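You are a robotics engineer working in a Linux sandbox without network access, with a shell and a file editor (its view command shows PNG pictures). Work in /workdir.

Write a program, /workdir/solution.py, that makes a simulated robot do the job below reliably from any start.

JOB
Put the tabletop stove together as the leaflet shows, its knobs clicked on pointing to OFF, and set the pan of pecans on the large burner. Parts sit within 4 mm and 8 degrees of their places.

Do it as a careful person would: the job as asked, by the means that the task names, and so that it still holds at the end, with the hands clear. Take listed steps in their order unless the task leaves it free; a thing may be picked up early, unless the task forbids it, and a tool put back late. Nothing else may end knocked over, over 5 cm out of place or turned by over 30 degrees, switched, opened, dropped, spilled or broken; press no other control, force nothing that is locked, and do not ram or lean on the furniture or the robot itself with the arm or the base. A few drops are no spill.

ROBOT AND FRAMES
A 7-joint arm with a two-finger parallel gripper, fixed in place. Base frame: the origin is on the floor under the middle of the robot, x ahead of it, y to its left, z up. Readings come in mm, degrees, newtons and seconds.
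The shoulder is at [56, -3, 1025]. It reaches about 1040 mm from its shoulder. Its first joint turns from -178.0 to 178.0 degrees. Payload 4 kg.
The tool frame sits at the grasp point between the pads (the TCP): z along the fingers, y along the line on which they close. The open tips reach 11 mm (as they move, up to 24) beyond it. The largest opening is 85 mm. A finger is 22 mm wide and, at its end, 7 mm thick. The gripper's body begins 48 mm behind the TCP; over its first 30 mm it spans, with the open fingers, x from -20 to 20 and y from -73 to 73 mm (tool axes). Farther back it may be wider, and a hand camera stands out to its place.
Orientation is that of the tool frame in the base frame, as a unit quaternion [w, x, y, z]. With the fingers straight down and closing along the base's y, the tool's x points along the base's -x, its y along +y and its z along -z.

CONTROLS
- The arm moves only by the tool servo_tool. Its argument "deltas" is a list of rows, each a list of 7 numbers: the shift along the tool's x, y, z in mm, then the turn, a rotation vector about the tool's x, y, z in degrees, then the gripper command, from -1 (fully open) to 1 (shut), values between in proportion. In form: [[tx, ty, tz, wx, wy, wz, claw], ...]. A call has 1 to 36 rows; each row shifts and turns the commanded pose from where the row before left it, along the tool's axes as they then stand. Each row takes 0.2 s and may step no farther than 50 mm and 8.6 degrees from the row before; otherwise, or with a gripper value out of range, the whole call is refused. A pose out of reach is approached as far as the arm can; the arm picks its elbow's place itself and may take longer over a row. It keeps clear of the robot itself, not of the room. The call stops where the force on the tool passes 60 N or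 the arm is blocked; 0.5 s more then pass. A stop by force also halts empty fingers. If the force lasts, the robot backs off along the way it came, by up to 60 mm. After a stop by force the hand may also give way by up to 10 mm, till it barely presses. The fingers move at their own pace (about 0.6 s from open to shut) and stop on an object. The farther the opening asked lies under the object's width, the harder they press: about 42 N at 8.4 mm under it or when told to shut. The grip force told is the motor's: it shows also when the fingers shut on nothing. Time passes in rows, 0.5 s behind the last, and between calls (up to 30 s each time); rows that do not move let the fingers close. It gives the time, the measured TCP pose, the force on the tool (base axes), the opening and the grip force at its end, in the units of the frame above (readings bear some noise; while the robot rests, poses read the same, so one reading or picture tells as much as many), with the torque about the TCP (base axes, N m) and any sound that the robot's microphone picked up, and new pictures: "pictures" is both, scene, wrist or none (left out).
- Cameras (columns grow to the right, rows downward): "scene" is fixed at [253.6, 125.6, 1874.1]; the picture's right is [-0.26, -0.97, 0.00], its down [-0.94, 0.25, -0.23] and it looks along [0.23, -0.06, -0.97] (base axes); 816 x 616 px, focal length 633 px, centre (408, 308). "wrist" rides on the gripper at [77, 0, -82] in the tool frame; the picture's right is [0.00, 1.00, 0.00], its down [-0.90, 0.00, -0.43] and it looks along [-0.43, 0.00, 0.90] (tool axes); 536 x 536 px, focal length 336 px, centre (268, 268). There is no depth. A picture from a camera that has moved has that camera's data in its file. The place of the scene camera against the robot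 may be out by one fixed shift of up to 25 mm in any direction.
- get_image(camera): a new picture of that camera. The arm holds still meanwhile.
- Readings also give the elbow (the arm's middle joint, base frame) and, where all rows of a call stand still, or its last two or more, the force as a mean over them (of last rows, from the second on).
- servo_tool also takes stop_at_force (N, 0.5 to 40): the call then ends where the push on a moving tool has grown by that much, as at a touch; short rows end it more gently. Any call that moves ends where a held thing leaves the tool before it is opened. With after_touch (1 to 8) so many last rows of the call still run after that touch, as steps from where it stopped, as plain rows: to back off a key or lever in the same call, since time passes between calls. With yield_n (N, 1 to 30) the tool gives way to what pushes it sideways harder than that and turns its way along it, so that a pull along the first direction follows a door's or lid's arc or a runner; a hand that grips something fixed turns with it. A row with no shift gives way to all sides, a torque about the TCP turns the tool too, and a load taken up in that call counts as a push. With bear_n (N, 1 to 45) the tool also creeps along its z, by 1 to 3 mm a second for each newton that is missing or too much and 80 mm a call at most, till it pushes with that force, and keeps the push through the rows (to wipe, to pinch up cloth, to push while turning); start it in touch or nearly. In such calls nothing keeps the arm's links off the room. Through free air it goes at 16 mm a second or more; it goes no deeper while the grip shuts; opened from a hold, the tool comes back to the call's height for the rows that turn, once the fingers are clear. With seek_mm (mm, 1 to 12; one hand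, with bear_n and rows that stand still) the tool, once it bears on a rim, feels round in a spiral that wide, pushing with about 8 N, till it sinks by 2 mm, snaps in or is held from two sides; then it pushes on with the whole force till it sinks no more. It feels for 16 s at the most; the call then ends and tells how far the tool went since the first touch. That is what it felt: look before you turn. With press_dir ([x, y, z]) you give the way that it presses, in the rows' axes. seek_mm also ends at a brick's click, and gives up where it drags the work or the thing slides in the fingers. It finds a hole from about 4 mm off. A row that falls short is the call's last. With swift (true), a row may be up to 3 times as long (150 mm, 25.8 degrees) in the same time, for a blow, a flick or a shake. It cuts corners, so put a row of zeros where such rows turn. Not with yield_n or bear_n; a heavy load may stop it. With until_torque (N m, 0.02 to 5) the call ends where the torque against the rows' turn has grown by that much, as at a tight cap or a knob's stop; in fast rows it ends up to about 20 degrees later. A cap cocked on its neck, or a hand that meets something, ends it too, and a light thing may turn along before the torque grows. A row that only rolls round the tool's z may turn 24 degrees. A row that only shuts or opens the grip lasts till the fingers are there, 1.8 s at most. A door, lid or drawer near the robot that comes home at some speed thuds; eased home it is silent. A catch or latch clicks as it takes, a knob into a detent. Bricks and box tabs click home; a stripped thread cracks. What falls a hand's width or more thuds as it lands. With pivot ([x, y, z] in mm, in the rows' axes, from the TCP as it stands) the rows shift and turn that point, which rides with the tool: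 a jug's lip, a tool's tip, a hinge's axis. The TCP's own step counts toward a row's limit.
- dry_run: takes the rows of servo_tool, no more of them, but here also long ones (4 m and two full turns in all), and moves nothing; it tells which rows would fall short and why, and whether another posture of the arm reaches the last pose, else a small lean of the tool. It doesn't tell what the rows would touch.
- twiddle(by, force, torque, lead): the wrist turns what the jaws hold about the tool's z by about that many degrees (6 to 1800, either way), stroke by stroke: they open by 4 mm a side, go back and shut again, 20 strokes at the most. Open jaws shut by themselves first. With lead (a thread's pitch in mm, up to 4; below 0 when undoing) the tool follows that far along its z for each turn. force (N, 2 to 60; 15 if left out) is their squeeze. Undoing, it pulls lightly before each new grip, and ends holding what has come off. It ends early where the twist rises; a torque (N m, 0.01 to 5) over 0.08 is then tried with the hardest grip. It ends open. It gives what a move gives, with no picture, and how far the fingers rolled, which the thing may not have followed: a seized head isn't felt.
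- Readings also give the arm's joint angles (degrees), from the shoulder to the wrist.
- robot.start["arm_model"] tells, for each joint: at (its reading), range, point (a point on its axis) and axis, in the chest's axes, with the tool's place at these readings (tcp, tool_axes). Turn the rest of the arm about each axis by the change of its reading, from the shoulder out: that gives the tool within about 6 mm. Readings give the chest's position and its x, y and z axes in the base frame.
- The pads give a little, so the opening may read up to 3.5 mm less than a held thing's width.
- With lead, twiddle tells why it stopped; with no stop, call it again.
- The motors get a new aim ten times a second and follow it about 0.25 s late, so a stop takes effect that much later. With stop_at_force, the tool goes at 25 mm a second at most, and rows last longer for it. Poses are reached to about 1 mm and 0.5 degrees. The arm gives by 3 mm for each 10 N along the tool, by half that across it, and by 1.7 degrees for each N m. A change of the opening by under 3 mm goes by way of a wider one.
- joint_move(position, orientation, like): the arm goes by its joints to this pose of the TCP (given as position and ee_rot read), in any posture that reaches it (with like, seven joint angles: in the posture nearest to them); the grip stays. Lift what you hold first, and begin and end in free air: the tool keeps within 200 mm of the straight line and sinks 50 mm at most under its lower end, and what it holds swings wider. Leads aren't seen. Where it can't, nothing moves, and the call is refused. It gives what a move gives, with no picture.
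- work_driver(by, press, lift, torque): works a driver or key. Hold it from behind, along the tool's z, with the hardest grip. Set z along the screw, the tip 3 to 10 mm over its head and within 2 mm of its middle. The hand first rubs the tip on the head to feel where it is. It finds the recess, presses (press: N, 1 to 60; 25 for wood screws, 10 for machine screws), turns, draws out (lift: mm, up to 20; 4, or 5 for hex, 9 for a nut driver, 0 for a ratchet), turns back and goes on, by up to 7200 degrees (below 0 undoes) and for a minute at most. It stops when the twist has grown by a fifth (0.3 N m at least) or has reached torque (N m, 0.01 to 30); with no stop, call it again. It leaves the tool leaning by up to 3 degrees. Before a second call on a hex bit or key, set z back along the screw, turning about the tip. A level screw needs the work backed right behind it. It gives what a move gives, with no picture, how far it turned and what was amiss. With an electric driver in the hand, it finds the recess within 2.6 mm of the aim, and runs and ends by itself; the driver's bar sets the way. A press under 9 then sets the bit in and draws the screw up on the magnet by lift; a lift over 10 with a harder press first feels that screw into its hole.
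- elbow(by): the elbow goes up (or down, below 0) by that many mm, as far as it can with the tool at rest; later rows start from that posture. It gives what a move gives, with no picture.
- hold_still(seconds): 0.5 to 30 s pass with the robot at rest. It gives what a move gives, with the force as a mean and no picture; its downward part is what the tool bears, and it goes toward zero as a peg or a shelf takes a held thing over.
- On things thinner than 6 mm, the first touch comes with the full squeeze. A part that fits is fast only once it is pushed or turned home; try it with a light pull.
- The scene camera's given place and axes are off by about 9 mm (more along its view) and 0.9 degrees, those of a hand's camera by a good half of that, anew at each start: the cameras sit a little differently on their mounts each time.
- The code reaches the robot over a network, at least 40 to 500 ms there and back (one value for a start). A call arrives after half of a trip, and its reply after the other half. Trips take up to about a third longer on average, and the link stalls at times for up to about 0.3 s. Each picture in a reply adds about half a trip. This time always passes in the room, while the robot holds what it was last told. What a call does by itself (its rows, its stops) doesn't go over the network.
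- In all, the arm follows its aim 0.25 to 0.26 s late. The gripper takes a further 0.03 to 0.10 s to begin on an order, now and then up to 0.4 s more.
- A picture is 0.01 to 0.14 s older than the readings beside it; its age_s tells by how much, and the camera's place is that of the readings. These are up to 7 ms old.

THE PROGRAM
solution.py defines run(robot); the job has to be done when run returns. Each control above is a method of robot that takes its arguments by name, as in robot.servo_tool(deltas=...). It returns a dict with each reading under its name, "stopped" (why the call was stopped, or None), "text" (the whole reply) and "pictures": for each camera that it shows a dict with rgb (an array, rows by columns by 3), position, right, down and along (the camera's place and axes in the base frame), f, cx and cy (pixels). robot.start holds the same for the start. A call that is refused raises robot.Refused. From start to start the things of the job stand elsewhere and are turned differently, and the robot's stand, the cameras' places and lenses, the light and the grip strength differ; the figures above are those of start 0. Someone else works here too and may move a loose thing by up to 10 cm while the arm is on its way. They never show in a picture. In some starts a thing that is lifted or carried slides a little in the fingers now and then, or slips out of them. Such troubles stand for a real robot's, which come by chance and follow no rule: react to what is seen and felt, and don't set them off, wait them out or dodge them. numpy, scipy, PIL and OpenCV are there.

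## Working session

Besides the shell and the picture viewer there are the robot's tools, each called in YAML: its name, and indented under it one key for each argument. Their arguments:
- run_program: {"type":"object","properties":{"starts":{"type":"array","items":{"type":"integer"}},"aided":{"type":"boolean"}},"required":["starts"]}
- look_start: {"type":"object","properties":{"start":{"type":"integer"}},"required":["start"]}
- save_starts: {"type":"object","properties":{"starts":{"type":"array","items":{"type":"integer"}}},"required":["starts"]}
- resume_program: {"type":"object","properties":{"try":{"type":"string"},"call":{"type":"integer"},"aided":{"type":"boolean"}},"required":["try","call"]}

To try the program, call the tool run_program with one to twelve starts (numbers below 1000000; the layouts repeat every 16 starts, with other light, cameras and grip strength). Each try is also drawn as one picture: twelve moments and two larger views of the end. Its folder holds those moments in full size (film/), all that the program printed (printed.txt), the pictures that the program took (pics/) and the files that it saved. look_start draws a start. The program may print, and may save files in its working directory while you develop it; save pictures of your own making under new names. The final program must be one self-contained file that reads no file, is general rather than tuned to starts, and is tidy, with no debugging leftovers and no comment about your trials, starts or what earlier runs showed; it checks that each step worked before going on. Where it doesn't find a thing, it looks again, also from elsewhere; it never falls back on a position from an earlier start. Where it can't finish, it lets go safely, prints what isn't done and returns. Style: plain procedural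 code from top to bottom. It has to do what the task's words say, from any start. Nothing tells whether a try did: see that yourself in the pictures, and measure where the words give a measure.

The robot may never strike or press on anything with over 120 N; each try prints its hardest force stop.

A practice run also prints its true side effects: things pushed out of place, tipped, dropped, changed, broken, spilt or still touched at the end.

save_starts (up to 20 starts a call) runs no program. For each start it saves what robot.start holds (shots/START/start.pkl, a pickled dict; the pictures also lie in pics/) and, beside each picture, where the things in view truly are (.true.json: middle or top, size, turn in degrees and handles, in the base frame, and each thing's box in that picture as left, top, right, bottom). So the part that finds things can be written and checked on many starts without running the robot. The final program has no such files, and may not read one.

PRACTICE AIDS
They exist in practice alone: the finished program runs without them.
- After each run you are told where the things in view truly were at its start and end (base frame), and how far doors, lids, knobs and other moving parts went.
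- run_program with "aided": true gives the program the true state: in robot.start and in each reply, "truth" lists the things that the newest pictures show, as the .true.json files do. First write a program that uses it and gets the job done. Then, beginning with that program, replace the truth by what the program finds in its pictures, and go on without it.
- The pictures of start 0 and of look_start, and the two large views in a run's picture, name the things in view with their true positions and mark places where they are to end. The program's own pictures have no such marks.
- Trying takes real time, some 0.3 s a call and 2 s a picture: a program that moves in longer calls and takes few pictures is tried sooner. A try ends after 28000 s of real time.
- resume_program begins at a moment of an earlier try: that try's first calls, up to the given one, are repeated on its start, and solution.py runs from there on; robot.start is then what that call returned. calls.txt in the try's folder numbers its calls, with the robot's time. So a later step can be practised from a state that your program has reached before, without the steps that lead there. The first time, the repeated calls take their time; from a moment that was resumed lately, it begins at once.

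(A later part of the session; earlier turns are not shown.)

```bash
cd /workdir && ls && wc -l src/*.py && cat build.sh && cat src/a_shapes.py
```

```text
__pycache__
bench.py
build.sh
dbuild.sh
dev
ed.py
lib0.py
mkdrop.py
mkheld.py
mkmark.py
mkset.py
mos.py
odd.py
pics
rs.sh
runs
shots
show.py
solution.py
src
src_bak1
src_bak2
start0
t1.py
t10.py
t11.py
t12.py
t13.py
t14.py
t2.py
t3.py
t4.py
t5.py
t6.py
t7.py
t8.py
t9.py
t_b2.py
t_b3.py
t_bad.py
t_blur.py
t_cal.py
t_calls.py
t_dim.py
t_dv.py
t_f5.py
t_fall.py
t_fall1.py
t_fall2.py
t_fall3.py
t_fall4.py
t_held.py
t_id.py
t_j.py
t_mark.py
t_mv.py
t_nc.py
t_nc2.py
t_p3.py
t_p4.py
t_pan.py
t_pan2.py
t_prof.py
t_res.py
t_rim.py
t_roll.py
t_score.py
t_slips.py
t_smoke.py
t_w.py
tlib.py
vis0.py
w
  325 src/a_shapes.py
  218 src/b_see.py
  279 src/c_find.py
  324 src/d_move.py
  451 src/e_job.py
   82 src/z_dev.py
 1679 total
#!/bin/bash
# usage: build.sh [final]
cd /workdir
cat src/[a-y]_*.py > w/prog.py
if [ "$1" = final ]; then cp w/prog.py solution.py; else cat w/prog.py src/z_dev.py > solution.py; fi
python3 -m py_compile solution.py && wc -l w/prog.py
"""Puts the tabletop stove together and sets the pan of pecans on the large burner.

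All seeing is done with the hand camera. It is first calibrated on the stove; the parts are
then found by colour and outline and located by fitting their edges. Lengths are in mm and
angles in degrees. A pose is a 4x4 matrix in the base frame unless it says otherwise.
"""
from contextlib import suppress
from functools import cache
from types import SimpleNamespace

import cv2
import numpy as np
from scipy.optimize import least_squares
from scipy.spatial import cKDTree
from scipy.spatial.transform import Rotation


class Stuck(Exception):
    """The job cannot be carried on."""


class Mishap(Exception):
    """A step went wrong and is to be begun again."""


class OutOfReach(Mishap):
    """The arm has stopped short of the pose that was asked."""


# ---------------------------------------------------------------- poses

def pose(at=(0, 0, 0), yaw=0.0):
    c, s = np.cos(np.radians(yaw)), np.sin(np.radians(yaw))
    return np.array([[c, -s, 0, at[0]], [s, c, 0, at[1]], [0, 0, 1, at[2]], [0, 0, 0, 1.0]])


def twist(shift=(0, 0, 0), turn=(0, 0, 0)):
    result = pose(shift)
    result[:3, :3] = cv2.Rodrigues(np.radians(np.array(turn, float)))[0]
    return result


def raised(place, height):
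    return pose((0, 0, height)) @ place


def apply(place, points):
    return np.asarray(points, float) @ place[:3, :3].T + place[:3, 3]


def inverse(place):
    return np.linalg.inv(place)


def heading(place):
    return np.degrees(np.arctan2(place[1, 0], place[0, 0]))


def lean(place):
    return np.degrees(np.arccos(np.clip(place[2, 2], -1, 1)))


def apart(one, other):
    return np.linalg.norm(one[:2, 3] - other[:2, 3])


def wrap(angle, period=360.0):
    return (angle + period / 2) % period - period / 2


def ray(angle):
    angle = np.radians(angle)
    return np.stack([np.cos(angle), np.sin(angle), 0 * angle], -1)


def unit(vectors):
    return vectors / (np.linalg.norm(vectors, axis=-1, keepdims=True) + 1e-12)


UP = np.array([0.0, 0.0, 1.0])
DOWNWARD = np.diag([1.0, -1.0, -1.0, 1.0])


def hand_pose(at, yaw, pitch=0.0, roll=0.0):
    """Fingers down, the camera on the side of yaw; pitch tips the fingers toward that side."""
    return pose(at, yaw) @ DOWNWARD @ twist(turn=(roll, 0, 0)) @ twist(turn=(0, pitch, 0))


# ---------------------------------------------------------------- shapes
# A solid is an upright box with rounded corners: (x, y, half x, half y, radius, foot, top).
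# An edge is a row of: point, direction, the normals of its two faces, whether it also shows
# as a crease, and whether the thing is darker (1) than what lies beyond it.

def drum(radius, foot, top, x=0.0, y=0.0):
    return (x, y, 0, 0, radius, foot, top)


def block(x0, x1, y0, y1, foot, top):
    return ((x0 + x1) / 2, (y0 + y1) / 2, abs(x1 - x0) / 2, abs(y1 - y0) / 2, 0, foot, top)


def edge_rows(points, along, face, other_face, crease, dark):
    columns = [np.broadcast_to(v, points.shape) for v in (points, along, face, other_face)]
    return np.hstack(columns + [np.tile([crease, dark], (len(points), 1))]).astype(float)


def turned_edges(profile, creases=(), dark=0, count=72, at=(0, 0, 0)):
    """Edges of a round body; its (radius, height) profile runs up the outside, then inward."""
    out = ray(np.arange(count) * 360.0 / count)
    steps = unit(np.diff(np.array(profile, float), axis=0))
    faces = [out * dz - UP * dr for dr, dz in steps]
    return np.vstack([edge_rows(at + out * r + UP * z, np.cross(UP, out), faces[i], faces[i + 1],
                                i + 1 in creases, dark)
                      for i, (r, z) in enumerate(profile[1:-1])])


def bar_edges(start, end, corners, count, dark=1):
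    """Long edges of a bar whose section has these (sideways, upward) corners, anticlockwise."""
    start, end, corners = np.array(start, float), np.array(end, float), np.array(corners, float)
    along = unit(end - start)
    side = unit(np.cross(UP, along))
    up = np.cross(along, side)
    steps = unit(np.roll(corners, -1, axis=0) - corners)
    faces = [side * dv - up * du for du, dv in steps]
    return np.vstack([edge_rows(np.linspace(start, end, count) + side * u + up * v, along,
                                faces[i - 1], faces[i], False, dark)
                      for i, (u, v) in enumerate(corners)])


def moved_edges(edges, place):
    result = edges.copy()
    result[:, :12] = (edges[:, :12].reshape(-1, 3) @ place[:3, :3].T).reshape(-1, 12)
    result[:, :3] += place[:3, 3]
    return result


def shape(name, solids, edges, rim=np.zeros((0, 14)), **more):
    """The rim holds edges that are plain to see but too rounded for exact measuring."""
    solids = np.array(solids, float)
    return SimpleNamespace(name=name, solids=solids, edges=edges, rim=rim, top=solids[:, 6].max(),
                           **more)


def all_edges(form):
    return np.vstack([form.rim, form.edges])


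# A part's frame lies under its middle, x toward its notch, pointer or handle. Further fields:
# colour, radius, level: how it looks from above, and at what height;
# width, tips: where the fingers take it; period: the turn after which it is the same (0: any);
# seat: its foot above the stove's top; entry: how far above that it may first touch.

def boss_edges(r, height):
    return turned_edges([(0, 0), (r - 1.5, 0), (r, 1.5), (r, height), (r + 9, height)], [1, 3], count=48)


def base_shape(size, r):
    flange = turned_edges([(0, 8), (r + 12, 8), (r + 12, 11), (0, 11)], [1, 2])
    collar = turned_edges([(r, 11), (r, 26), (r - 7.5, 26), (r - 9, 24.5)], [1, 2])
    return shape(size + " burner base", [drum(11, 0, 8), drum(r + 12, 8, 11), drum(r, 11, 26)],
                 np.vstack([boss_edges(11, 8), flange, collar]), family="base", colour="grey",
                 radius=r + 12, level=11, width=2 * r, tips=13, period=360, seat=0, entry=20)


def ring_shape(size, r):
    profile = [(0, 5.5), (r - 0.2, 5.5), (r, 17.8), (r - 7.5, 18), (r - 9, 16.5)]
    return shape(size + " flame ring", [drum(r - 10, 0, 6), drum(r, 6, 18)],
                 np.vstack([boss_edges(r - 10, 5.5), turned_edges(profile, [1, 2, 3])]),
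                 family="ring", colour="gold", radius=r, level=15, width=2 * r, tips=7,
                 period=0, seat=20, entry=6)


def cap_shape(size, r):
    disc = turned_edges([(0, 6.4), (r, 6.4), (r, 13.4), (0, 15)], [1, 2], dark=1)
    return shape(size + " burner cap", [drum(r - 11, 0, 6), drum(r, 6, 14)],
                 np.vstack([boss_edges(r - 11, 6.4), disc]), family="cap", colour="grey",
                 radius=r, level=11, width=2 * r, tips=5, period=0, seat=32, entry=6)


def knob_shape():
    profile = [(0, 0), (18.75, 0), (18.55, 17), (17.1, 22.8), (15.55, 24), (0, 24)]
    bore = turned_edges([(3.5, 2), (5.5, 0), (18, 0)], [1], count=24)
    return shape("knob", [drum(19, 0, 17), drum(15.5, 17, 24)],
                 np.vstack([bore, turned_edges(profile, [1, 4], dark=1)]), family="knob",
                 colour="grey", radius=19, level=13, width=38, tips=5, period=360, seat=3, entry=15)


def overturned(form):
    """The shape of a round part that lies upside down, and the pose of its frame in the part's.
    A base is then taken by its stem."""
    flip = twist((0, 0, form.top), (0, 180, 0))
    result = SimpleNamespace(**vars(form))
    result.solids = np.column_stack([form.solids[:, :5], form.top - form.solids[:, [6, 5]]])
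    result.edges, result.level = moved_edges(form.edges, flip), form.top - form.level
    result.width, result.tips = {"base": (22, 19.5), "knob": (38, 8)}.get(form.family, (form.width, 3))
    return result, flip


def grate_shape():
    bar = [(-4.7, -5), (4.7, -5), (4.7, 5), (-4.7, 5)]
    prong = [(-3.8, -3.7), (3.8, -3.7), (3.8, 3.7), (-3.8, 3.7)]
    side = np.vstack([bar_edges((74.1, -64, 36), (74.1, -10, 36), bar, 12),
                      bar_edges((74.1, 10, 36), (74.1, 64, 36), bar, 12),
                      bar_edges((33, 0, 53.2), (66, 0, 53.2), prong, 10)])
    solids = []
    for s in (1, -1):
        solids += [block(69 * s, 79 * s, -79, 79, 31, 41), block(-79, 79, 69 * s, 79 * s, 31, 41),
                   block(30 * s, 79 * s, -4, 4, 49, 58), block(-4, 4, 30 * s, 79 * s, 49, 58),
                   drum(4, 0, 31, 74 * s, 74), drum(4, 0, 31, 74 * s, -74)]
    edges = np.vstack([moved_edges(side, pose(yaw=a)) for a in (0, 90, 180, 270)])
    return shape("grate", solids, edges, family="grate", colour="grey", radius=105, level=37,
                 width=49, tips=47.5, period=90, seat=0, entry=5)


def pan_shape():
    bowl = np.vstack([turned_edges([(0, 0), (64.7, 0), (70.8, 59.2)], count=60),
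                      turned_edges([(69.9, 60.9), (64.9, 57.9), (59, 4)], [1], count=120)])
    handle = bar_edges((95, 0, 60), (180, 0, 72.5), 8.6 * ray(np.arange(0, 360, 15))[:, :2], 16, 0)
    solids = [drum(64.5, 0, 30), drum(68, 30, 60), block(70, 130, -9, 9, 48, 73),
              block(130, 187, -9, 9, 56, 82)]
    rim = turned_edges([(64.7, 0), (70.8, 59.2), (69.9, 60.9), (64.9, 57.9)], count=120)
    return shape("pan", solids, np.vstack([bowl, handle]), rim, family="pan", colour="dim",
                 radius=70, level=60, width=5, tips=37, period=360, seat=58, entry=18)


# The stove's frame lies in the middle of its top, x away from the knobs, y toward LARGE.
STOVE_HEIGHT = 66.0
BURNER_X, STEM_X = 40.0, -97.0
SIDE_Y = {"large": 100.0, "small": -100.0}
PIN_OFFSET = {"large": 36.0, "small": 29.0}
HANDLE_HEADING = 60.0


def stove_shape():
    rim = [edge_rows(np.linspace(-1, 1, 40)[:, None] * length * ray(a + 90) + reach * ray(a),
                     ray(a + 90), ray(a), UP, True, 0)
           for a, reach, length in ((0, 139, 190), (90, 199, 130), (180, 139, 190), (270, 199, 130))]
    marks, solids = [], [block(-140, 140, -200, 200, -STOVE_HEIGHT, 0)]
    for size, y in SIDE_Y.items():
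        for dx, dy in ((74, 74), (74, -74), (-74, 74), (-74, -74)):
            marks.append(turned_edges([(0, 0), (10.3, 0), (10.3, 4.8), (0, 4.8)],
                                      dark=1, count=32, at=(BURNER_X + dx, y + dy, 0)))
            solids.append(drum(10.3, 0, 4.8, BURNER_X + dx, y + dy))
        marks.append(turned_edges([(0, 0), (9.9, 0), (9.9, 2.9), (0, 2.9)], dark=1, count=32,
                                  at=(STEM_X, y, 0)))
        solids += [drum(20, 0, 8, BURNER_X, y), drum(2.5, 0, 28, BURNER_X - PIN_OFFSET[size], y),
                   drum(3, 0, 18, STEM_X, y)]
    return shape("stove", solids, np.vstack(marks), np.vstack(rim), family="stove",
                 colour="grey", radius=250, level=0)


def leaflet_shape():
    """The frame lies in the middle of its front foot; the sheet leans back along x."""
    solids = [block(20 * i, 200, -212, 212, 0, min(38 * (i + 1), 267)) for i in range(7)]
    return shape("leaflet", solids, None, family="leaflet", colour="pale", radius=225, level=10)


STOVE, LEAFLET, GRATE, KNOB, PAN = (stove_shape(), leaflet_shape(), grate_shape(), knob_shape(),
                                    pan_shape())
STEPS = [(base_shape("large", 29), "large"), (base_shape("small", 22), "small"),
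         (ring_shape("large", 29), "large"), (ring_shape("small", 22), "small"),
         (cap_shape("large", 30), "large"), (cap_shape("small", 23), "small"),
         (GRATE, "large"), (GRATE, "small"), (KNOB, "large"), (KNOB, "small"), (PAN, "large")]


def tip_reach(opening):
    """How far the fingertips stand beyond the TCP."""
    return np.interp(opening, [0, 17, 30, 42, 55, 68, 85], [24, 24.2, 23.5, 22.2, 19.9, 16.4, 11])


def finger_solids(opening):
    tip, solids = tip_reach(opening), [block(-22, 22, -66, 66, -80, -48)]
    for s in (1, -1):
        y = s * opening / 2
        solids += [block(-11, 11, y, y + 7.5 * s, tip - 12, tip),
                   block(-11, 11, y, y + 13 * s, tip - 38, tip - 12),
                   block(-14, 14, y + 2 * s, y + 24 * s, tip - 45, tip - 33),
                   block(-20, 20, y + 2 * s, y + 33 * s, tip - 80, tip - 42)]
    return np.array(solids)


WRIST_SOLIDS = np.array([drum(40, -140, -75), drum(47, -330, -140),
                         block(60, 97, -17, 17, -120, -68), block(-56, -37, -20, 20, -140, -86),
                         block(38, 82, -48, 48, -168, -128)])


def side_gap(points, solids):
    """Distance of each point from each solid as seen from above; below zero inside."""
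    x, y = (np.abs(points[..., i] - solids[:, i]) - solids[:, i + 2] for i in (0, 1))
    outside = np.hypot(np.maximum(x, 0), np.maximum(y, 0))
    return outside + np.minimum(np.maximum(x, y), 0) - solids[:, 4]


def skin(solids, spacing):
    """Points on the sides of solids."""
    points = []
    for x, y, hx, hy, radius, foot, top in solids:
        if radius:
            loop = radius * ray(np.linspace(0, 360, int(6.3 * radius / spacing) + 5))
        else:
            corners = np.array([(hx, hy, 0), (-hx, hy, 0), (-hx, -hy, 0), (hx, -hy, 0)])
            loop = np.vstack([np.linspace(a, b, int(np.linalg.norm(a - b) / spacing) + 2)[1:]
                              for a, b in zip(corners, np.roll(corners, -1, axis=0))])
        points += [loop + (x, y, z) for z in np.linspace(foot, top, int((top - foot) / 30) + 2)]
    return np.vstack(points)


def lowest(form, place):
    return apply(place, skin(form.solids, 4))[:, 2].min()


def hidden(points, eye, solids, place, margin):
    """Which of the points the solids, grown by the margin, hide from the eye."""
    back = inverse(place)
    points, eye = apply(back, points), apply(back, eye)
    sight = eye - points
    rise = np.where(np.abs(sight[:, 2:]) < 1e-6, 1e-6, sight[:, 2:])
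    ends = [(level - points[:, 2:]) / rise for level in (solids[:, 5] - margin, solids[:, 6] + margin)]
    first, last = np.maximum(np.minimum(*ends), 0), np.minimum(np.maximum(*ends), 1)
    start = points[:, None, :2] + first[..., None] * sight[:, None, :2]
    way = (last - first) * np.hypot(sight[:, :1], sight[:, 1:2])
    i, j = np.nonzero((last > first) & (side_gap(start, solids) < margin + way))
    steps = np.linspace(first[i, j], last[i, j], 6)[..., None]
    covered = (side_gap(points[i] + steps * sight[i], solids[j]) < margin).any(0)
    return np.bincount(i, covered, len(points)) > 0
```

```bash
cd /workdir && cat src/b_see.py
```

```text
# ---------------------------------------------------------------- pictures

def ramp(value, low, high):
    return np.clip((value - low) / (high - low), 0, 1).astype(np.float32)


def camera_pose(picture):
    place = pose(picture["position"])
    axes = np.array([picture["right"], picture["down"], picture["along"]], float).T
    place[:3, :3] = Rotation.from_matrix(axes).as_matrix()
    return place


def smooth(image, sigma):
    return cv2.GaussianBlur(image, (0, 0), sigma)


def sharpened(rgb):
    """Undoes the blur of the lens, judged by how much smoothing flattens the steepest edges."""
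    fine, coarse = (np.hypot(*np.gradient(smooth(rgb.mean(2), sigma))) for sigma in (0.7, 2.0))
    crest = (fine > np.percentile(fine, 98)) & (fine > 0.85 * cv2.dilate(fine, np.ones((3, 3))))
    ratio = max(np.median(fine[crest] / coarse[crest]), 1.3) ** 2
    blur = np.sqrt(max((4.2 - 0.7 * ratio) / (ratio - 1), 0.01))
    light = guess = ((rgb + 1) / 256) ** 2.2
    for _ in range(14):
        guess = guess * smooth(light / smooth(guess, blur), blur)
    return 256 * np.minimum(guess, 1) ** (1 / 2.2) - 1


def make_view(job, picture):
    """A picture with its camera, its colour classes and the part that the fingers leave free."""
    given = camera_pose(picture)
    rgb = smooth(sharpened(np.asarray(picture["rgb"], np.float32)), 0.7)
    view = SimpleNamespace(given=given, camera=given @ job.mount, f=picture["f"], rgb=rgb,
                           centre=np.array([picture["cx"], picture["cy"]]) - 0.5)
    red, green, blue = np.log(rgb + 8).transpose(2, 0, 1)
    warmth, yellow, light = red - blue, 2 * green - red - blue, rgb.mean(2)
    wood = (warmth > 0.33) & (yellow < 0.15) & (rgb[..., 0] > 60)
    if wood.mean() > 0.25 or job.wood_warmth is None:
        job.wood_warmth = np.median(warmth[wood]) if wood.any() else 0.5
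    wood_light = np.median(light[wood]) if wood.mean() > 0.02 else np.median(light)
    cool = ramp(warmth / job.wood_warmth, 0.85, 0.5)
    grey = cool * ramp(yellow, 0.35, 0.2)
    view.colours = {"grey": grey, "pale": grey * ramp(light / wood_light, 0.6, 0.9),
                    "dim": ramp(light / wood_light, 0.9, 0.6),
                    "gold": np.maximum(ramp(yellow, 0.15, 0.45) * ramp(warmth, 0.1, 0.3),
                                       cool * ramp(light / wood_light, 1.1, 1.35))}

    height, width = light.shape
    grid = np.stack(np.meshgrid(np.arange(1.5, width, 4), np.arange(1.5, height, 4)), -1)
    far = np.dstack([(grid - view.centre) / view.f, np.ones(grid.shape[:2])]) * 160
    covered = hidden(apply(view.camera, far.reshape(-1, 3)), view.camera[:3, 3],
                     finger_solids(job.opening), job.hand, 1.5 if job.calibrated else 8)
    view.free = cv2.resize((~covered).reshape(grid.shape[:2]).astype(np.float32), (width, height))
    view.free[[0, 1, 2, -3, -2, -1]] = view.free[:, [0, 1, 2, -3, -2, -1]] = 0
    return view


def project(view, points):
    local = (points - view.camera[:3, 3]) @ view.camera[:3, :3]
    return local[..., :2] / np.maximum(local[..., 2:], 1.0) * view.f + view.centre


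def sample(image, pixels):
    flat = np.clip(pixels, -9, 9999).astype(np.float32).reshape(-1, 2)
    values = cv2.remap(image, np.resize(flat, (len(flat) // 256 + 1, 256, 2)), None, cv2.INTER_LINEAR)
    values = values.reshape((-1,) + image.shape[2:])[:len(flat)]
    return values.reshape(pixels.shape[:-1] + image.shape[2:])


def in_sight(view, points, things, own=None):
    """Which points are in the picture and hidden neither by the fingers nor by things."""
    seen = sample(view.free, project(view, points)) > 0.9
    for thing in things:
        if thing.pose is not None and seen.any():
            index = np.flatnonzero(seen)
            margin = 1.5
            if thing is own or thing.shape is STOVE:
                margin = -5 if thing.shape is PAN else -0.7
            seen[index] = ~hidden(points[index], view.camera[:3, 3], thing.shape.solids,
                                  thing.pose, margin)
    return seen


def visible_edges(view, thing, things, edges=None):
    """The thing's edge points that should show: in its own frame, with direction, outward
    normal and, on an outline, whether the thing is the darker side. A crease that runs close
    by an outline is left out."""
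    edges = thing.shape.edges if edges is None else edges
    sight = apply(inverse(thing.pose), view.camera[:3, 3]) - edges[:, :3]
    front = [(edges[:, i:i + 3] * sight).sum(1) > 0 for i in (6, 9)]
    outline = front[0] != front[1]
    keep = outline | (front[0] & (edges[:, 12] > 0))
    if keep.any():
        others = [other for other in things if other is not thing]
        keep[keep] = in_sight(view, apply(thing.pose, edges[keep, :3]), others + [thing], thing)
    pixels = project(view, apply(thing.pose, edges[:, :3]))
    if (keep & outline).any():
        keep &= outline | (cKDTree(pixels[keep & outline]).query(pixels)[0] > 3)
    edges, outline = edges[keep], outline[keep]
    return edges[:, :3], edges[:, 3:6], edges[:, 6:9] + edges[:, 9:12], edges[:, 13] * outline


def edge_normals(view, place, points, along, outward):
    pixels = project(view, apply(place, points))
    across = unit(project(view, apply(place, points + 0.01 * along)) - pixels)[:, ::-1] * (1, -1)
    out = project(view, apply(place, points + 0.01 * outward)) - pixels
    return pixels, across * np.sign((out * across).sum(1, keepdims=True))


def find_edges(view, pixels, across, dark, reach):
    """How far across each edge point the picture's edge lies, and whether there is one."""
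    steps = np.arange(-reach - 1, reach + 1.01, 0.5)
    line = pixels[:, None] + across[:, None] * steps[:, None]
    aside = across[:, None, ::-1] * (1, -1)
    profile = sum(sample(view.rgb, line + k * aside) for k in (-1, 0, 1)) / 3
    change = profile[:, 2:] - profile[:, :-2]
    strength = np.sqrt((change ** 2).mean(2)) * (dark[:, None] * change[..., 0] >= 0)
    steps = steps[1:-1]
    best = np.argmax((strength * np.exp(-0.35 * (steps / reach) ** 2))[:, 1:-1], 1) + 1
    before, peak, after = (strength[np.arange(len(best)), best + k] for k in (-1, 0, 1))
    fine = np.clip(0.5 * (before - after) / np.minimum(before - 2 * peak + after, -1e-6), -1, 1)
    return steps[best] + 0.5 * fine, (peak >= before) & (peak >= after) & (peak > 2.0)


def edge_misses(view, thing, things, edges, frame, reach):
    """A row for each edge point that should show: how it moves in the picture with the frame,
    how far off the picture's edge lies, whether there is one, and the pixels to a mm."""
    points, along, outward, dark = visible_edges(view, thing, things, edges)
    if len(points) < 20:
        return np.zeros((0, 9))
    pixels, across = edge_normals(view, thing.pose, points, along, outward)
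    relative = inverse(view.camera) @ thing.pose
    local = apply(relative, points)
    scale = view.f / local[:, 2]
    slant = (across * local[:, :2]).sum(1) / local[:, 2]
    push = np.column_stack([across, -slant]) * scale[:, None] @ (relative @ frame)[:3, :3]
    turn = np.radians(np.cross(apply(inverse(frame), points), push))
    return np.column_stack([push, turn, *find_edges(view, pixels, across, dark, reach), scale])


def fit_edges(views, thing, things, slack, reaches, edges=None, frame=None):
    """Moves the thing until its edges lie on those of the pictures, and scores the fit.

    slack: the likely error along and about the axes of the frame, which is given in the
    thing's own. reaches: how many pixels far edges are looked for in each round."""
    stiffness, total = np.diag(1 / np.square(slack, dtype=float)), np.zeros(6)
    frame = pose(UP * thing.shape.level) if frame is None else frame
    for reach in reaches:
        rows = np.vstack([edge_misses(view, thing, things, edges, frame, reach) for view in views])
        slopes, (offsets, found, scale), step = rows[:, :6], rows[:, 6:].T, np.zeros(6)
        for width in np.geomspace(reach / 2, max(0.35, reach / 8), 6):
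            weight = found / (1 + ((offsets - slopes @ step) / width) ** 2)
            step = np.linalg.solve(slopes.T @ (slopes * weight[:, None]) + stiffness,
                                   slopes.T @ (weight * offsets) - stiffness @ total)
        total += step
        thing.pose = thing.pose @ frame @ twist(step[:3], step[3:]) @ inverse(frame)
        thing.hits = np.sum(found * (np.abs(offsets - slopes @ step) < np.maximum(0.7, 0.45 * scale)))
        thing.score = thing.hits / max(len(rows), 1)
    return thing.score


def best_pose(view, thing, things, places):
    """Of these poses, the one at which the thing's edges meet the most contrast."""
    points, along, outward, dark = visible_edges(view, thing, things)
    if len(points) < 12:
        return thing.pose
    across = edge_normals(view, thing.pose, points, along, outward)[1]
    places = np.array(places)
    pixels = project(view, points @ places[:, :3, :3].transpose(0, 2, 1) + places[:, None, :3, 3])
    aside = across[:, ::-1] * (1, -1)
    over, beside = (sample(view.rgb, pixels + 1.2 * v) - sample(view.rgb, pixels - 1.2 * v)
                    for v in (across, aside))
    strength = np.abs(over).mean(2) * (dark * over[..., 0] >= 0) - np.abs(beside).mean(2)
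    return places[np.tanh(np.maximum(strength, 0) / 20).mean(1).argmax()]


def pointer_slant(view, knob):
    """The angle between the knob's x axis and the white line on its top."""
    x, y = np.arange(3.5, 13.6, 0.5), np.arange(-4, 4.1, 0.2)
    top = np.dstack(np.meshgrid(x, y, [24.0], indexing="ij"))
    blue = sample(view.rgb, project(view, apply(knob.pose, top)))[..., 2]
    weight = np.maximum(blue - (blue.max(1) + np.maximum(blue[:, 0], blue[:, -1]))[:, None] / 2, 1e-6)
    return np.clip(np.degrees(np.polyfit(x, weight @ y / weight.sum(1), 1)[0]), -8, 8)


def turn_to_mark(view, thing, things):
    """Turns a base, knob or pan about its axis to its notch, pointer or handle, if that shows."""
    family, radius = thing.shape.family, thing.shape.radius
    if family == "base":
        image, mark, flank = -view.rgb[..., 2], (-3, -1.5, 0, 1.5, 3), (-7, -5.2, 5.2, 7)
        line = np.linspace((radius - 8, 0, 11), (radius - 2, 0, 11), 6)
    elif family == "knob":
        image, mark, flank = view.rgb[..., 2].copy(), (-1, 0, 1), (-4, -2.8, 2.8, 4)
        line = np.linspace((4, 0, 24), (14, 0, 24), 8)
    else:
        image, mark, flank = 100 * view.colours["pale"], (-5, 0, 5), (-16, -13, 13, 16)
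        line = np.linspace((95, 0, 60), (180, 0, 72.5), 12)
    strip = line[:, None] + np.outer(mark + flank, (0, 1, 0))
    points = np.array([apply(thing.pose @ pose(yaw=angle), strip) for angle in range(360)])
    covers = [other for other in things if other is not thing] + [thing] * (family == "base")
    seen = in_sight(view, points[:, :, len(mark) // 2].reshape(-1, 3), covers, thing).reshape(360, -1)
    enough = seen.sum(1) >= len(line) / 3
    weight = seen * enough[:, None] / np.maximum(seen.sum(1, keepdims=True), 1)
    values = (sample(image, project(view, points)) * weight[..., None]).sum(1)
    middle = values[:, :len(mark)].mean(1)
    sides = values[:, len(mark):].reshape(360, 2, 2).mean(2)
    best = np.argmax(middle - sides.max(1))
    near = best + np.arange(-12, 13)
    contrast = (middle - sides.mean(1))[near % 360]
    if middle[best] - sides[best].max() < 12 or not enough[near[4:-4] % 360].all():
        return False
    angle = np.average(near, weights=np.maximum(contrast - 0.5 * contrast[12], 0))
    thing.pose = thing.pose @ pose(yaw=angle)
    if family == "knob" and seen[best].all():
        thing.pose = thing.pose @ pose(yaw=pointer_slant(view, thing))
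    return True
```

```bash
cd /workdir && cat src/c_find.py
```

```text
# ---------------------------------------------------------------- finding things

FIXED = 1e-3
FOUND_SHARE, KEPT_SHARE = 0.6, 0.45


def new_thing(form, place=None, side=None):
    """kind: its shape when upright; sure: it was at its pose when last looked for; done: it is
    in its place; score, hits: the share and the number of its edge points that a fit met."""
    return SimpleNamespace(kind=form, shape=form, pose=place, side=side, sure=False, done=False,
                           score=0.0, hits=0, tries=0, doubts=0)


def others(job, thing=None):
    """All things that have been seen, but for this one."""
    return [other for other in [job.stove, job.leaflet] + job.parts
            if other is not thing and other.pose is not None]


def covers(job, thing=None):
    """The things that may hide this one."""
    return [other for other in others(job, thing) if other.sure]


def plan_view(view, form, level, things, cell):
    """A picture laid out on a level plane: its points, which of them show, which have the
    shape's colour and which are not bare table."""
    eye = view.camera[:3, 3]
    corners = np.array([(u, v, 1) for u in (-1, 1) for v in (-1, 1)]) * (*view.centre / view.f, 1)
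    rays = corners @ view.camera[:3, :3].T
    ground = eye[:2] + np.clip(rays[:, :2] * (eye[2] - level) / np.maximum(-rays[:, 2:], 0.05), -450, 450)
    x, y = np.meshgrid(*(np.arange(v.min(), v.max(), cell) for v in ground.T), indexing="ij")
    points = np.dstack([x, y, np.full(x.shape, level)])
    pixels, coarse = project(view, points), points[1::4, 1::4]
    clear = in_sight(view, coarse.reshape(-1, 3), things).reshape(coarse.shape[:2])
    known = (sample(view.free, pixels) * cv2.resize(clear.astype(np.float32), x.shape[::-1]) > 0.9)
    own, grey = (sample(view.colours[name], pixels) * known for name in (form.colour, "grey"))
    return points, known.astype(np.float32), (own, np.maximum(own, grey) if form.family == "ring" else own)


def patterns(form, yaw, cell):
    """Where, seen from above, a thing has its colour and where the table must show."""
    count = int((form.radius + 16) / cell)
    grid = np.mgrid[-count:count + 1, -count:count + 1, :1][..., 0].transpose(1, 2, 0) * cell
    x, y, _ = apply(pose(yaw=-yaw), grid).transpose(2, 0, 1)
    if form is STOVE:
        gap = np.maximum(abs(x) - 140, abs(y) - 200)
        return (gap < 0) & (gap > -25), (gap > 0) & (gap < 14)
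    if form is LEAFLET:
        gap = np.maximum(-x, abs(y) - 212)
        return (gap < 0) & (x < 30), (gap > 0) & (gap < 20) & (x < 20)
    if form is GRATE:
        gap = np.abs(np.maximum(abs(x), abs(y)) - 74)
        return gap < 4, (gap > 11) & (gap < 17)
    gap = np.hypot(x, y) - form.radius
    return (gap < -1) & (gap > -14), (gap > 3) & (gap < 10)


def pattern_mean(values, known, pattern):
    kernel = pattern.astype(np.float32) / np.float32(pattern.sum())
    cover, total = (cv2.filter2D(image, -1, kernel, borderType=cv2.BORDER_CONSTANT)
                    for image in (known, values))
    return np.where(cover > 0.45, total / np.maximum(cover, 0.45), np.nan)


def candidates(view, form, foot, yaws, things, count):
    """The places at this height where the picture's colours fit the shape best."""
    cell = max(2.0, form.radius / 50)
    points, known, layers = plan_view(view, form, foot + form.level, things, cell)
    means = np.array([[pattern_mean(layer, known, pattern)
                       for layer, pattern in zip(layers, patterns(form, yaw, cell))] for yaw in yaws])
    scores = np.nan_to_num(means[:, 0] - means[:, 1])
    best, found = scores.max(0), []
    while len(found) < count and best.max() > 0.3:
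        i, j = np.unravel_index(np.argmax(best), best.shape)
        found.append(new_thing(form, pose((*points[i, j, :2], foot), yaws[scores[:, i, j].argmax()])))
        found[-1].score = best[i, j]
        best[np.linalg.norm(points - points[i, j], axis=2) < 40] = 0
    return found


def spot_stove(job, view, level):
    """The best sighting of the stove with its top near this level."""
    slack = (20, 20, FIXED if job.calibrated else 30, FIXED, FIXED, 5)
    sightings = [new_thing(STOVE)]
    for seen in candidates(view, STOVE, level, np.arange(0, 180, 6.0), [], 2):
        for turn in (0, 180):
            stove = new_thing(STOVE, seen.pose @ pose(yaw=turn))
            fit_edges([view], stove, [], slack, (16, 8), edges=STOVE.rim)
            fit_edges([view], stove, [], slack, (4, 3, 2))
            sightings.append(stove)
    return max(sightings, key=lambda stove: stove.score)


def stove_near(view, place, things, slack):
    """The stove as the picture shows it, within some 25 mm of this pose."""
    seen = new_thing(STOVE, place)
    seen.pose = best_pose(view, seen, things, shifted(place, 26, 2))
    fit_edges([view], seen, things, slack, (8, 5), all_edges(STOVE))
    fit_edges([view], seen, things, slack, (4, 3, 2, 1.5))
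    return seen


def spot_leaflet(job, view):
    """Keeps the best sighting of the leaflet, which stands about parallel to the stove."""
    yaws = wrap(heading(job.stove.pose), 180) + np.arange(-15, 16, 3.0)
    for seen in candidates(view, LEAFLET, job.table, yaws, [job.stove], 1):
        if seen.score > max(job.leaflet.score, 0.5) and apart(seen.pose, job.stove.pose) > 300:
            job.leaflet = seen


def shows(view, part, things):
    """Whether most of the part should be in the picture."""
    form = part.shape
    rim = min(form.radius, 74) * ray(np.arange(0, 360, 15)) + form.level * UP
    return in_sight(view, apply(part.pose, rim), things).mean() > 0.6


def shifted(place, reach, step):
    steps = np.arange(-reach, reach + step / 2, step)
    return [pose((x, y, 0)) @ place for x in steps for y in steps]


def best_fit(view, form, starts, things, slack, reaches, frame=None):
    """Fits a shape from each of these poses; the first is favoured a little."""
    fits = [new_thing(form, start) for start in starts]
    for fit in fits:
        fit_edges([view], fit, things, slack, reaches, frame=frame)
    return max(fits, key=lambda fit: fit.score + 0.02 * (fit is fits[0]))


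def turned_pan(view, pan, things):
    """The pan turned to where the picture shows its handle, if more of its edges fit then."""
    fits = [new_thing(PAN, pan.pose), new_thing(PAN, pan.pose)]
    turn_to_mark(view, fits[1], things)
    for fit in fits:
        fit_edges([view], fit, things, (5, 5, FIXED, FIXED, FIXED, 5), (2, 1.5))
    return fits[1] if fits[1].hits > fits[0].hits + 6 else fits[0]


def measure(view, part, things):
    """The part as the picture shows it, if it stands within a few mm of its pose."""
    form = part.shape
    starts = [part.pose, best_pose(view, part, things, shifted(part.pose, 4, 1))]
    if form is PAN:
        starts += shifted(part.pose, 3, 3)
    slack = (5, 5, FIXED, FIXED, FIXED, 5 if form.radius >= PAN.radius else FIXED)
    fit = best_fit(view, form, starts, things, slack, (3, 2, 1.5))
    return turned_pan(view, fit, things) if form is PAN else fit


def overlaps(part, thing):
    """Whether the two could not both be where they are said to be."""
    if thing.shape.family in ("stove", "leaflet"):
        middle = apply(inverse(thing.pose), part.pose[:3, 3])
        return side_gap(middle, thing.shape.solids).min() < 10
    small, large = sorted((part.shape.radius, thing.shape.radius))
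    if large == GRATE.radius and small < PAN.radius:
        return False
    return apart(part.pose, thing.pose) < 0.6 * (small + large)


def scan(job, view):
    """Brings the places of the loose parts up to date with a picture."""
    loose = [part for part in job.parts if not part.done and part is not job.held]
    checked = [part for part in loose if part.sure and shows(view, part, covers(job, part))]
    for part in checked:
        seen = measure(view, part, covers(job, part))
        part.sure = seen.score > KEPT_SHARE
        if part.sure:
            part.pose = seen.pose

    sightings, large = [], [t for t in covers(job) if t is job.stove or t is job.held]
    for form in {part.kind.name: part.kind for part in loose}.values():
        yaws = np.arange(0, 90, 6.0) if form is GRATE else [0]
        for guess in candidates(view, form, job.table, yaws, large, 8):
            if not any(overlaps(guess, thing) for thing in covers(job)):
                seen = measure(view, guess, covers(job))
                if seen.score > FOUND_SHARE:
                    sightings.append((guess.score + seen.score, seen))
    for _, seen in sorted(sightings, key=lambda sighting: -sighting[0]):
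        if any(overlaps(seen, thing) for thing in covers(job)):
            continue
        ways = [(part, 500 if part.pose is None else apart(part.pose, seen.pose))
                for part in loose if part.kind is seen.kind]
        ways = [(part, way) for part, way in ways
                if not part.sure or (way < 130 and not any(part is other for other in checked))]
        if ways:
            part = min(ways, key=lambda pair: pair[1])[0]
            part.shape, part.pose, part.sure = part.kind, seen.pose, True
            checked.append(part)


# ---------------------------------------------------------------- finding a part that has fallen

def attitudes(form, step):
    """The ways in which a part may come to lie, as poses about its middle."""
    tilts, spins = range(0, 181, step), (0,)
    if form.radius >= PAN.radius:
        tilts, spins = (0, 12, 24), range(0, form.period, 6 if form is GRATE else 20)
    return [pose(yaw=way) @ twist(turn=(0, tilt, 0)) @ pose(-UP * form.top / 2, spin - way)
            for tilt in tilts for spin in spins
            for way in np.linspace(0, 360, int(360 / step * np.sin(np.radians(tilt))) + 2)[1:]]


def doubled(vectors):
    """Vectors at twice their angle, so that opposite ones are the same."""
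    x, y = vectors[..., 0], vectors[..., 1]
    return np.stack([x * x - y * y, 2 * x * y], -1)


def strange_edges(view, things, sigma):
    """The directions of the picture's edges, but for those that belong to the known things."""
    slope = np.stack(np.gradient(view.rgb, axis=(1, 0)), -1)
    field = doubled(slope).mean(2) / (np.square(slope).sum(3).mean(2) + 16)[..., None]
    strange = view.free.copy()
    for thing in things:
        points = visible_edges(view, thing, things, all_edges(thing.shape))[0]
        for x, y in project(view, apply(thing.pose, points)):
            cv2.circle(strange, (round(x), round(y)), 3, 0, -1)
    return smooth(field, sigma) * strange[..., None]


def edge_match(view, field, form, middles, lies):
    """How well the edges fit the shape for each attitude and each place of its middle."""
    scores = np.zeros((len(lies), len(middles)), np.float32)
    for score, lie in zip(scores, lies):
        thing = new_thing(form, pose(middles.mean(0)) @ lie)
        points, along, outward, _ = (rows[::3] for rows in visible_edges(view, thing, [], all_edges(form)))
        if len(points) > 5:
            across = edge_normals(view, thing.pose, points, along, outward)[1]
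            met = sample(field, project(view, middles[:, None] + apply(lie, points)))
            score += (met * doubled(across)).sum((1, 2)) / np.sqrt(len(points))
    return scores


def on_stove(job, points):
    return side_gap(apply(inverse(job.stove.pose), points)[:, None], STOVE.solids)[:, 0] < -12


def likely_places(job, view, part):
    """The three places below the camera where the part may lie, in any attitude, with scores."""
    form, things = part.kind, covers(job, part)
    spots = np.mgrid[-165:166:3.0, -165:166:3.0, :1].reshape(3, -1).T + view.camera[:3, 3]
    spots[:, 2] = job.table + form.top / 2 + STOVE_HEIGHT * on_stove(job, spots)
    spots = np.vstack([spots, spots[on_stove(job, spots)] + UP * form.seat]) if form.seat > 9 else spots
    weight = np.ones(len(spots))
    if form.radius < PAN.radius:
        weight = (sample(smooth(view.colours[form.colour], 6), project(view, spots))
                  * in_sight(view, spots, [job.leaflet]) * (1 + in_sight(view, spots - 4 * UP, things)) / 2)
    spots, weight, places = spots[weight > 0.2], weight[weight > 0.2], []
    if len(spots):
        field = strange_edges(view, things, 1.3)
        scores = edge_match(view, field, form, spots, attitudes(form, 30)).max(0) * weight
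        for _ in range(3):
            places.append((scores.max(), spots[scores.argmax()]))
            scores[np.linalg.norm(spots - places[-1][1], axis=1) < 35] = 0
    return places


def best_lie(job, views, part, spot, eye):
    """Fits the part in any attitude to the views, near a spot on which the eye has seen it."""
    form, things, lies = part.kind, covers(job, part), attitudes(part.kind, 20)
    middles = np.array([spot + (x, y, 0) + rise * unit(eye - spot) for x in range(-9, 10, 3)
                        for y in range(-9, 10, 3) for rise in range(-32, 53, 4)])
    scores = sum(edge_match(view, strange_edges(view, things, 2), form, middles, lies) for view in views)
    slack, fits = (4, 4, 4, 10, 10, 5 if form is GRATE else FIXED), [new_thing(form)]
    for i in np.argsort(-scores.max(1))[:10]:
        fit = new_thing(form, pose(middles[scores[i].argmax()]) @ lies[i])
        fit_edges(views, fit, things, slack, (10, 6, 4), all_edges(form))
        if form is PAN:
            fit = max((turned_pan(view, fit, things) for view in views), key=lambda pan: pan.score)
        fit_edges(views, fit, things, slack, (4, 3, 2, 1.5), all_edges(form))
        points = apply(fit.pose, skin(form.solids, 6))
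        if fit.hits > 110 and (points[:, 2] > job.table + STOVE_HEIGHT * on_stove(job, points) - 4).all():
            fits.append(fit)
    return max(fits, key=lambda fit: fit.hits * fit.score)
```

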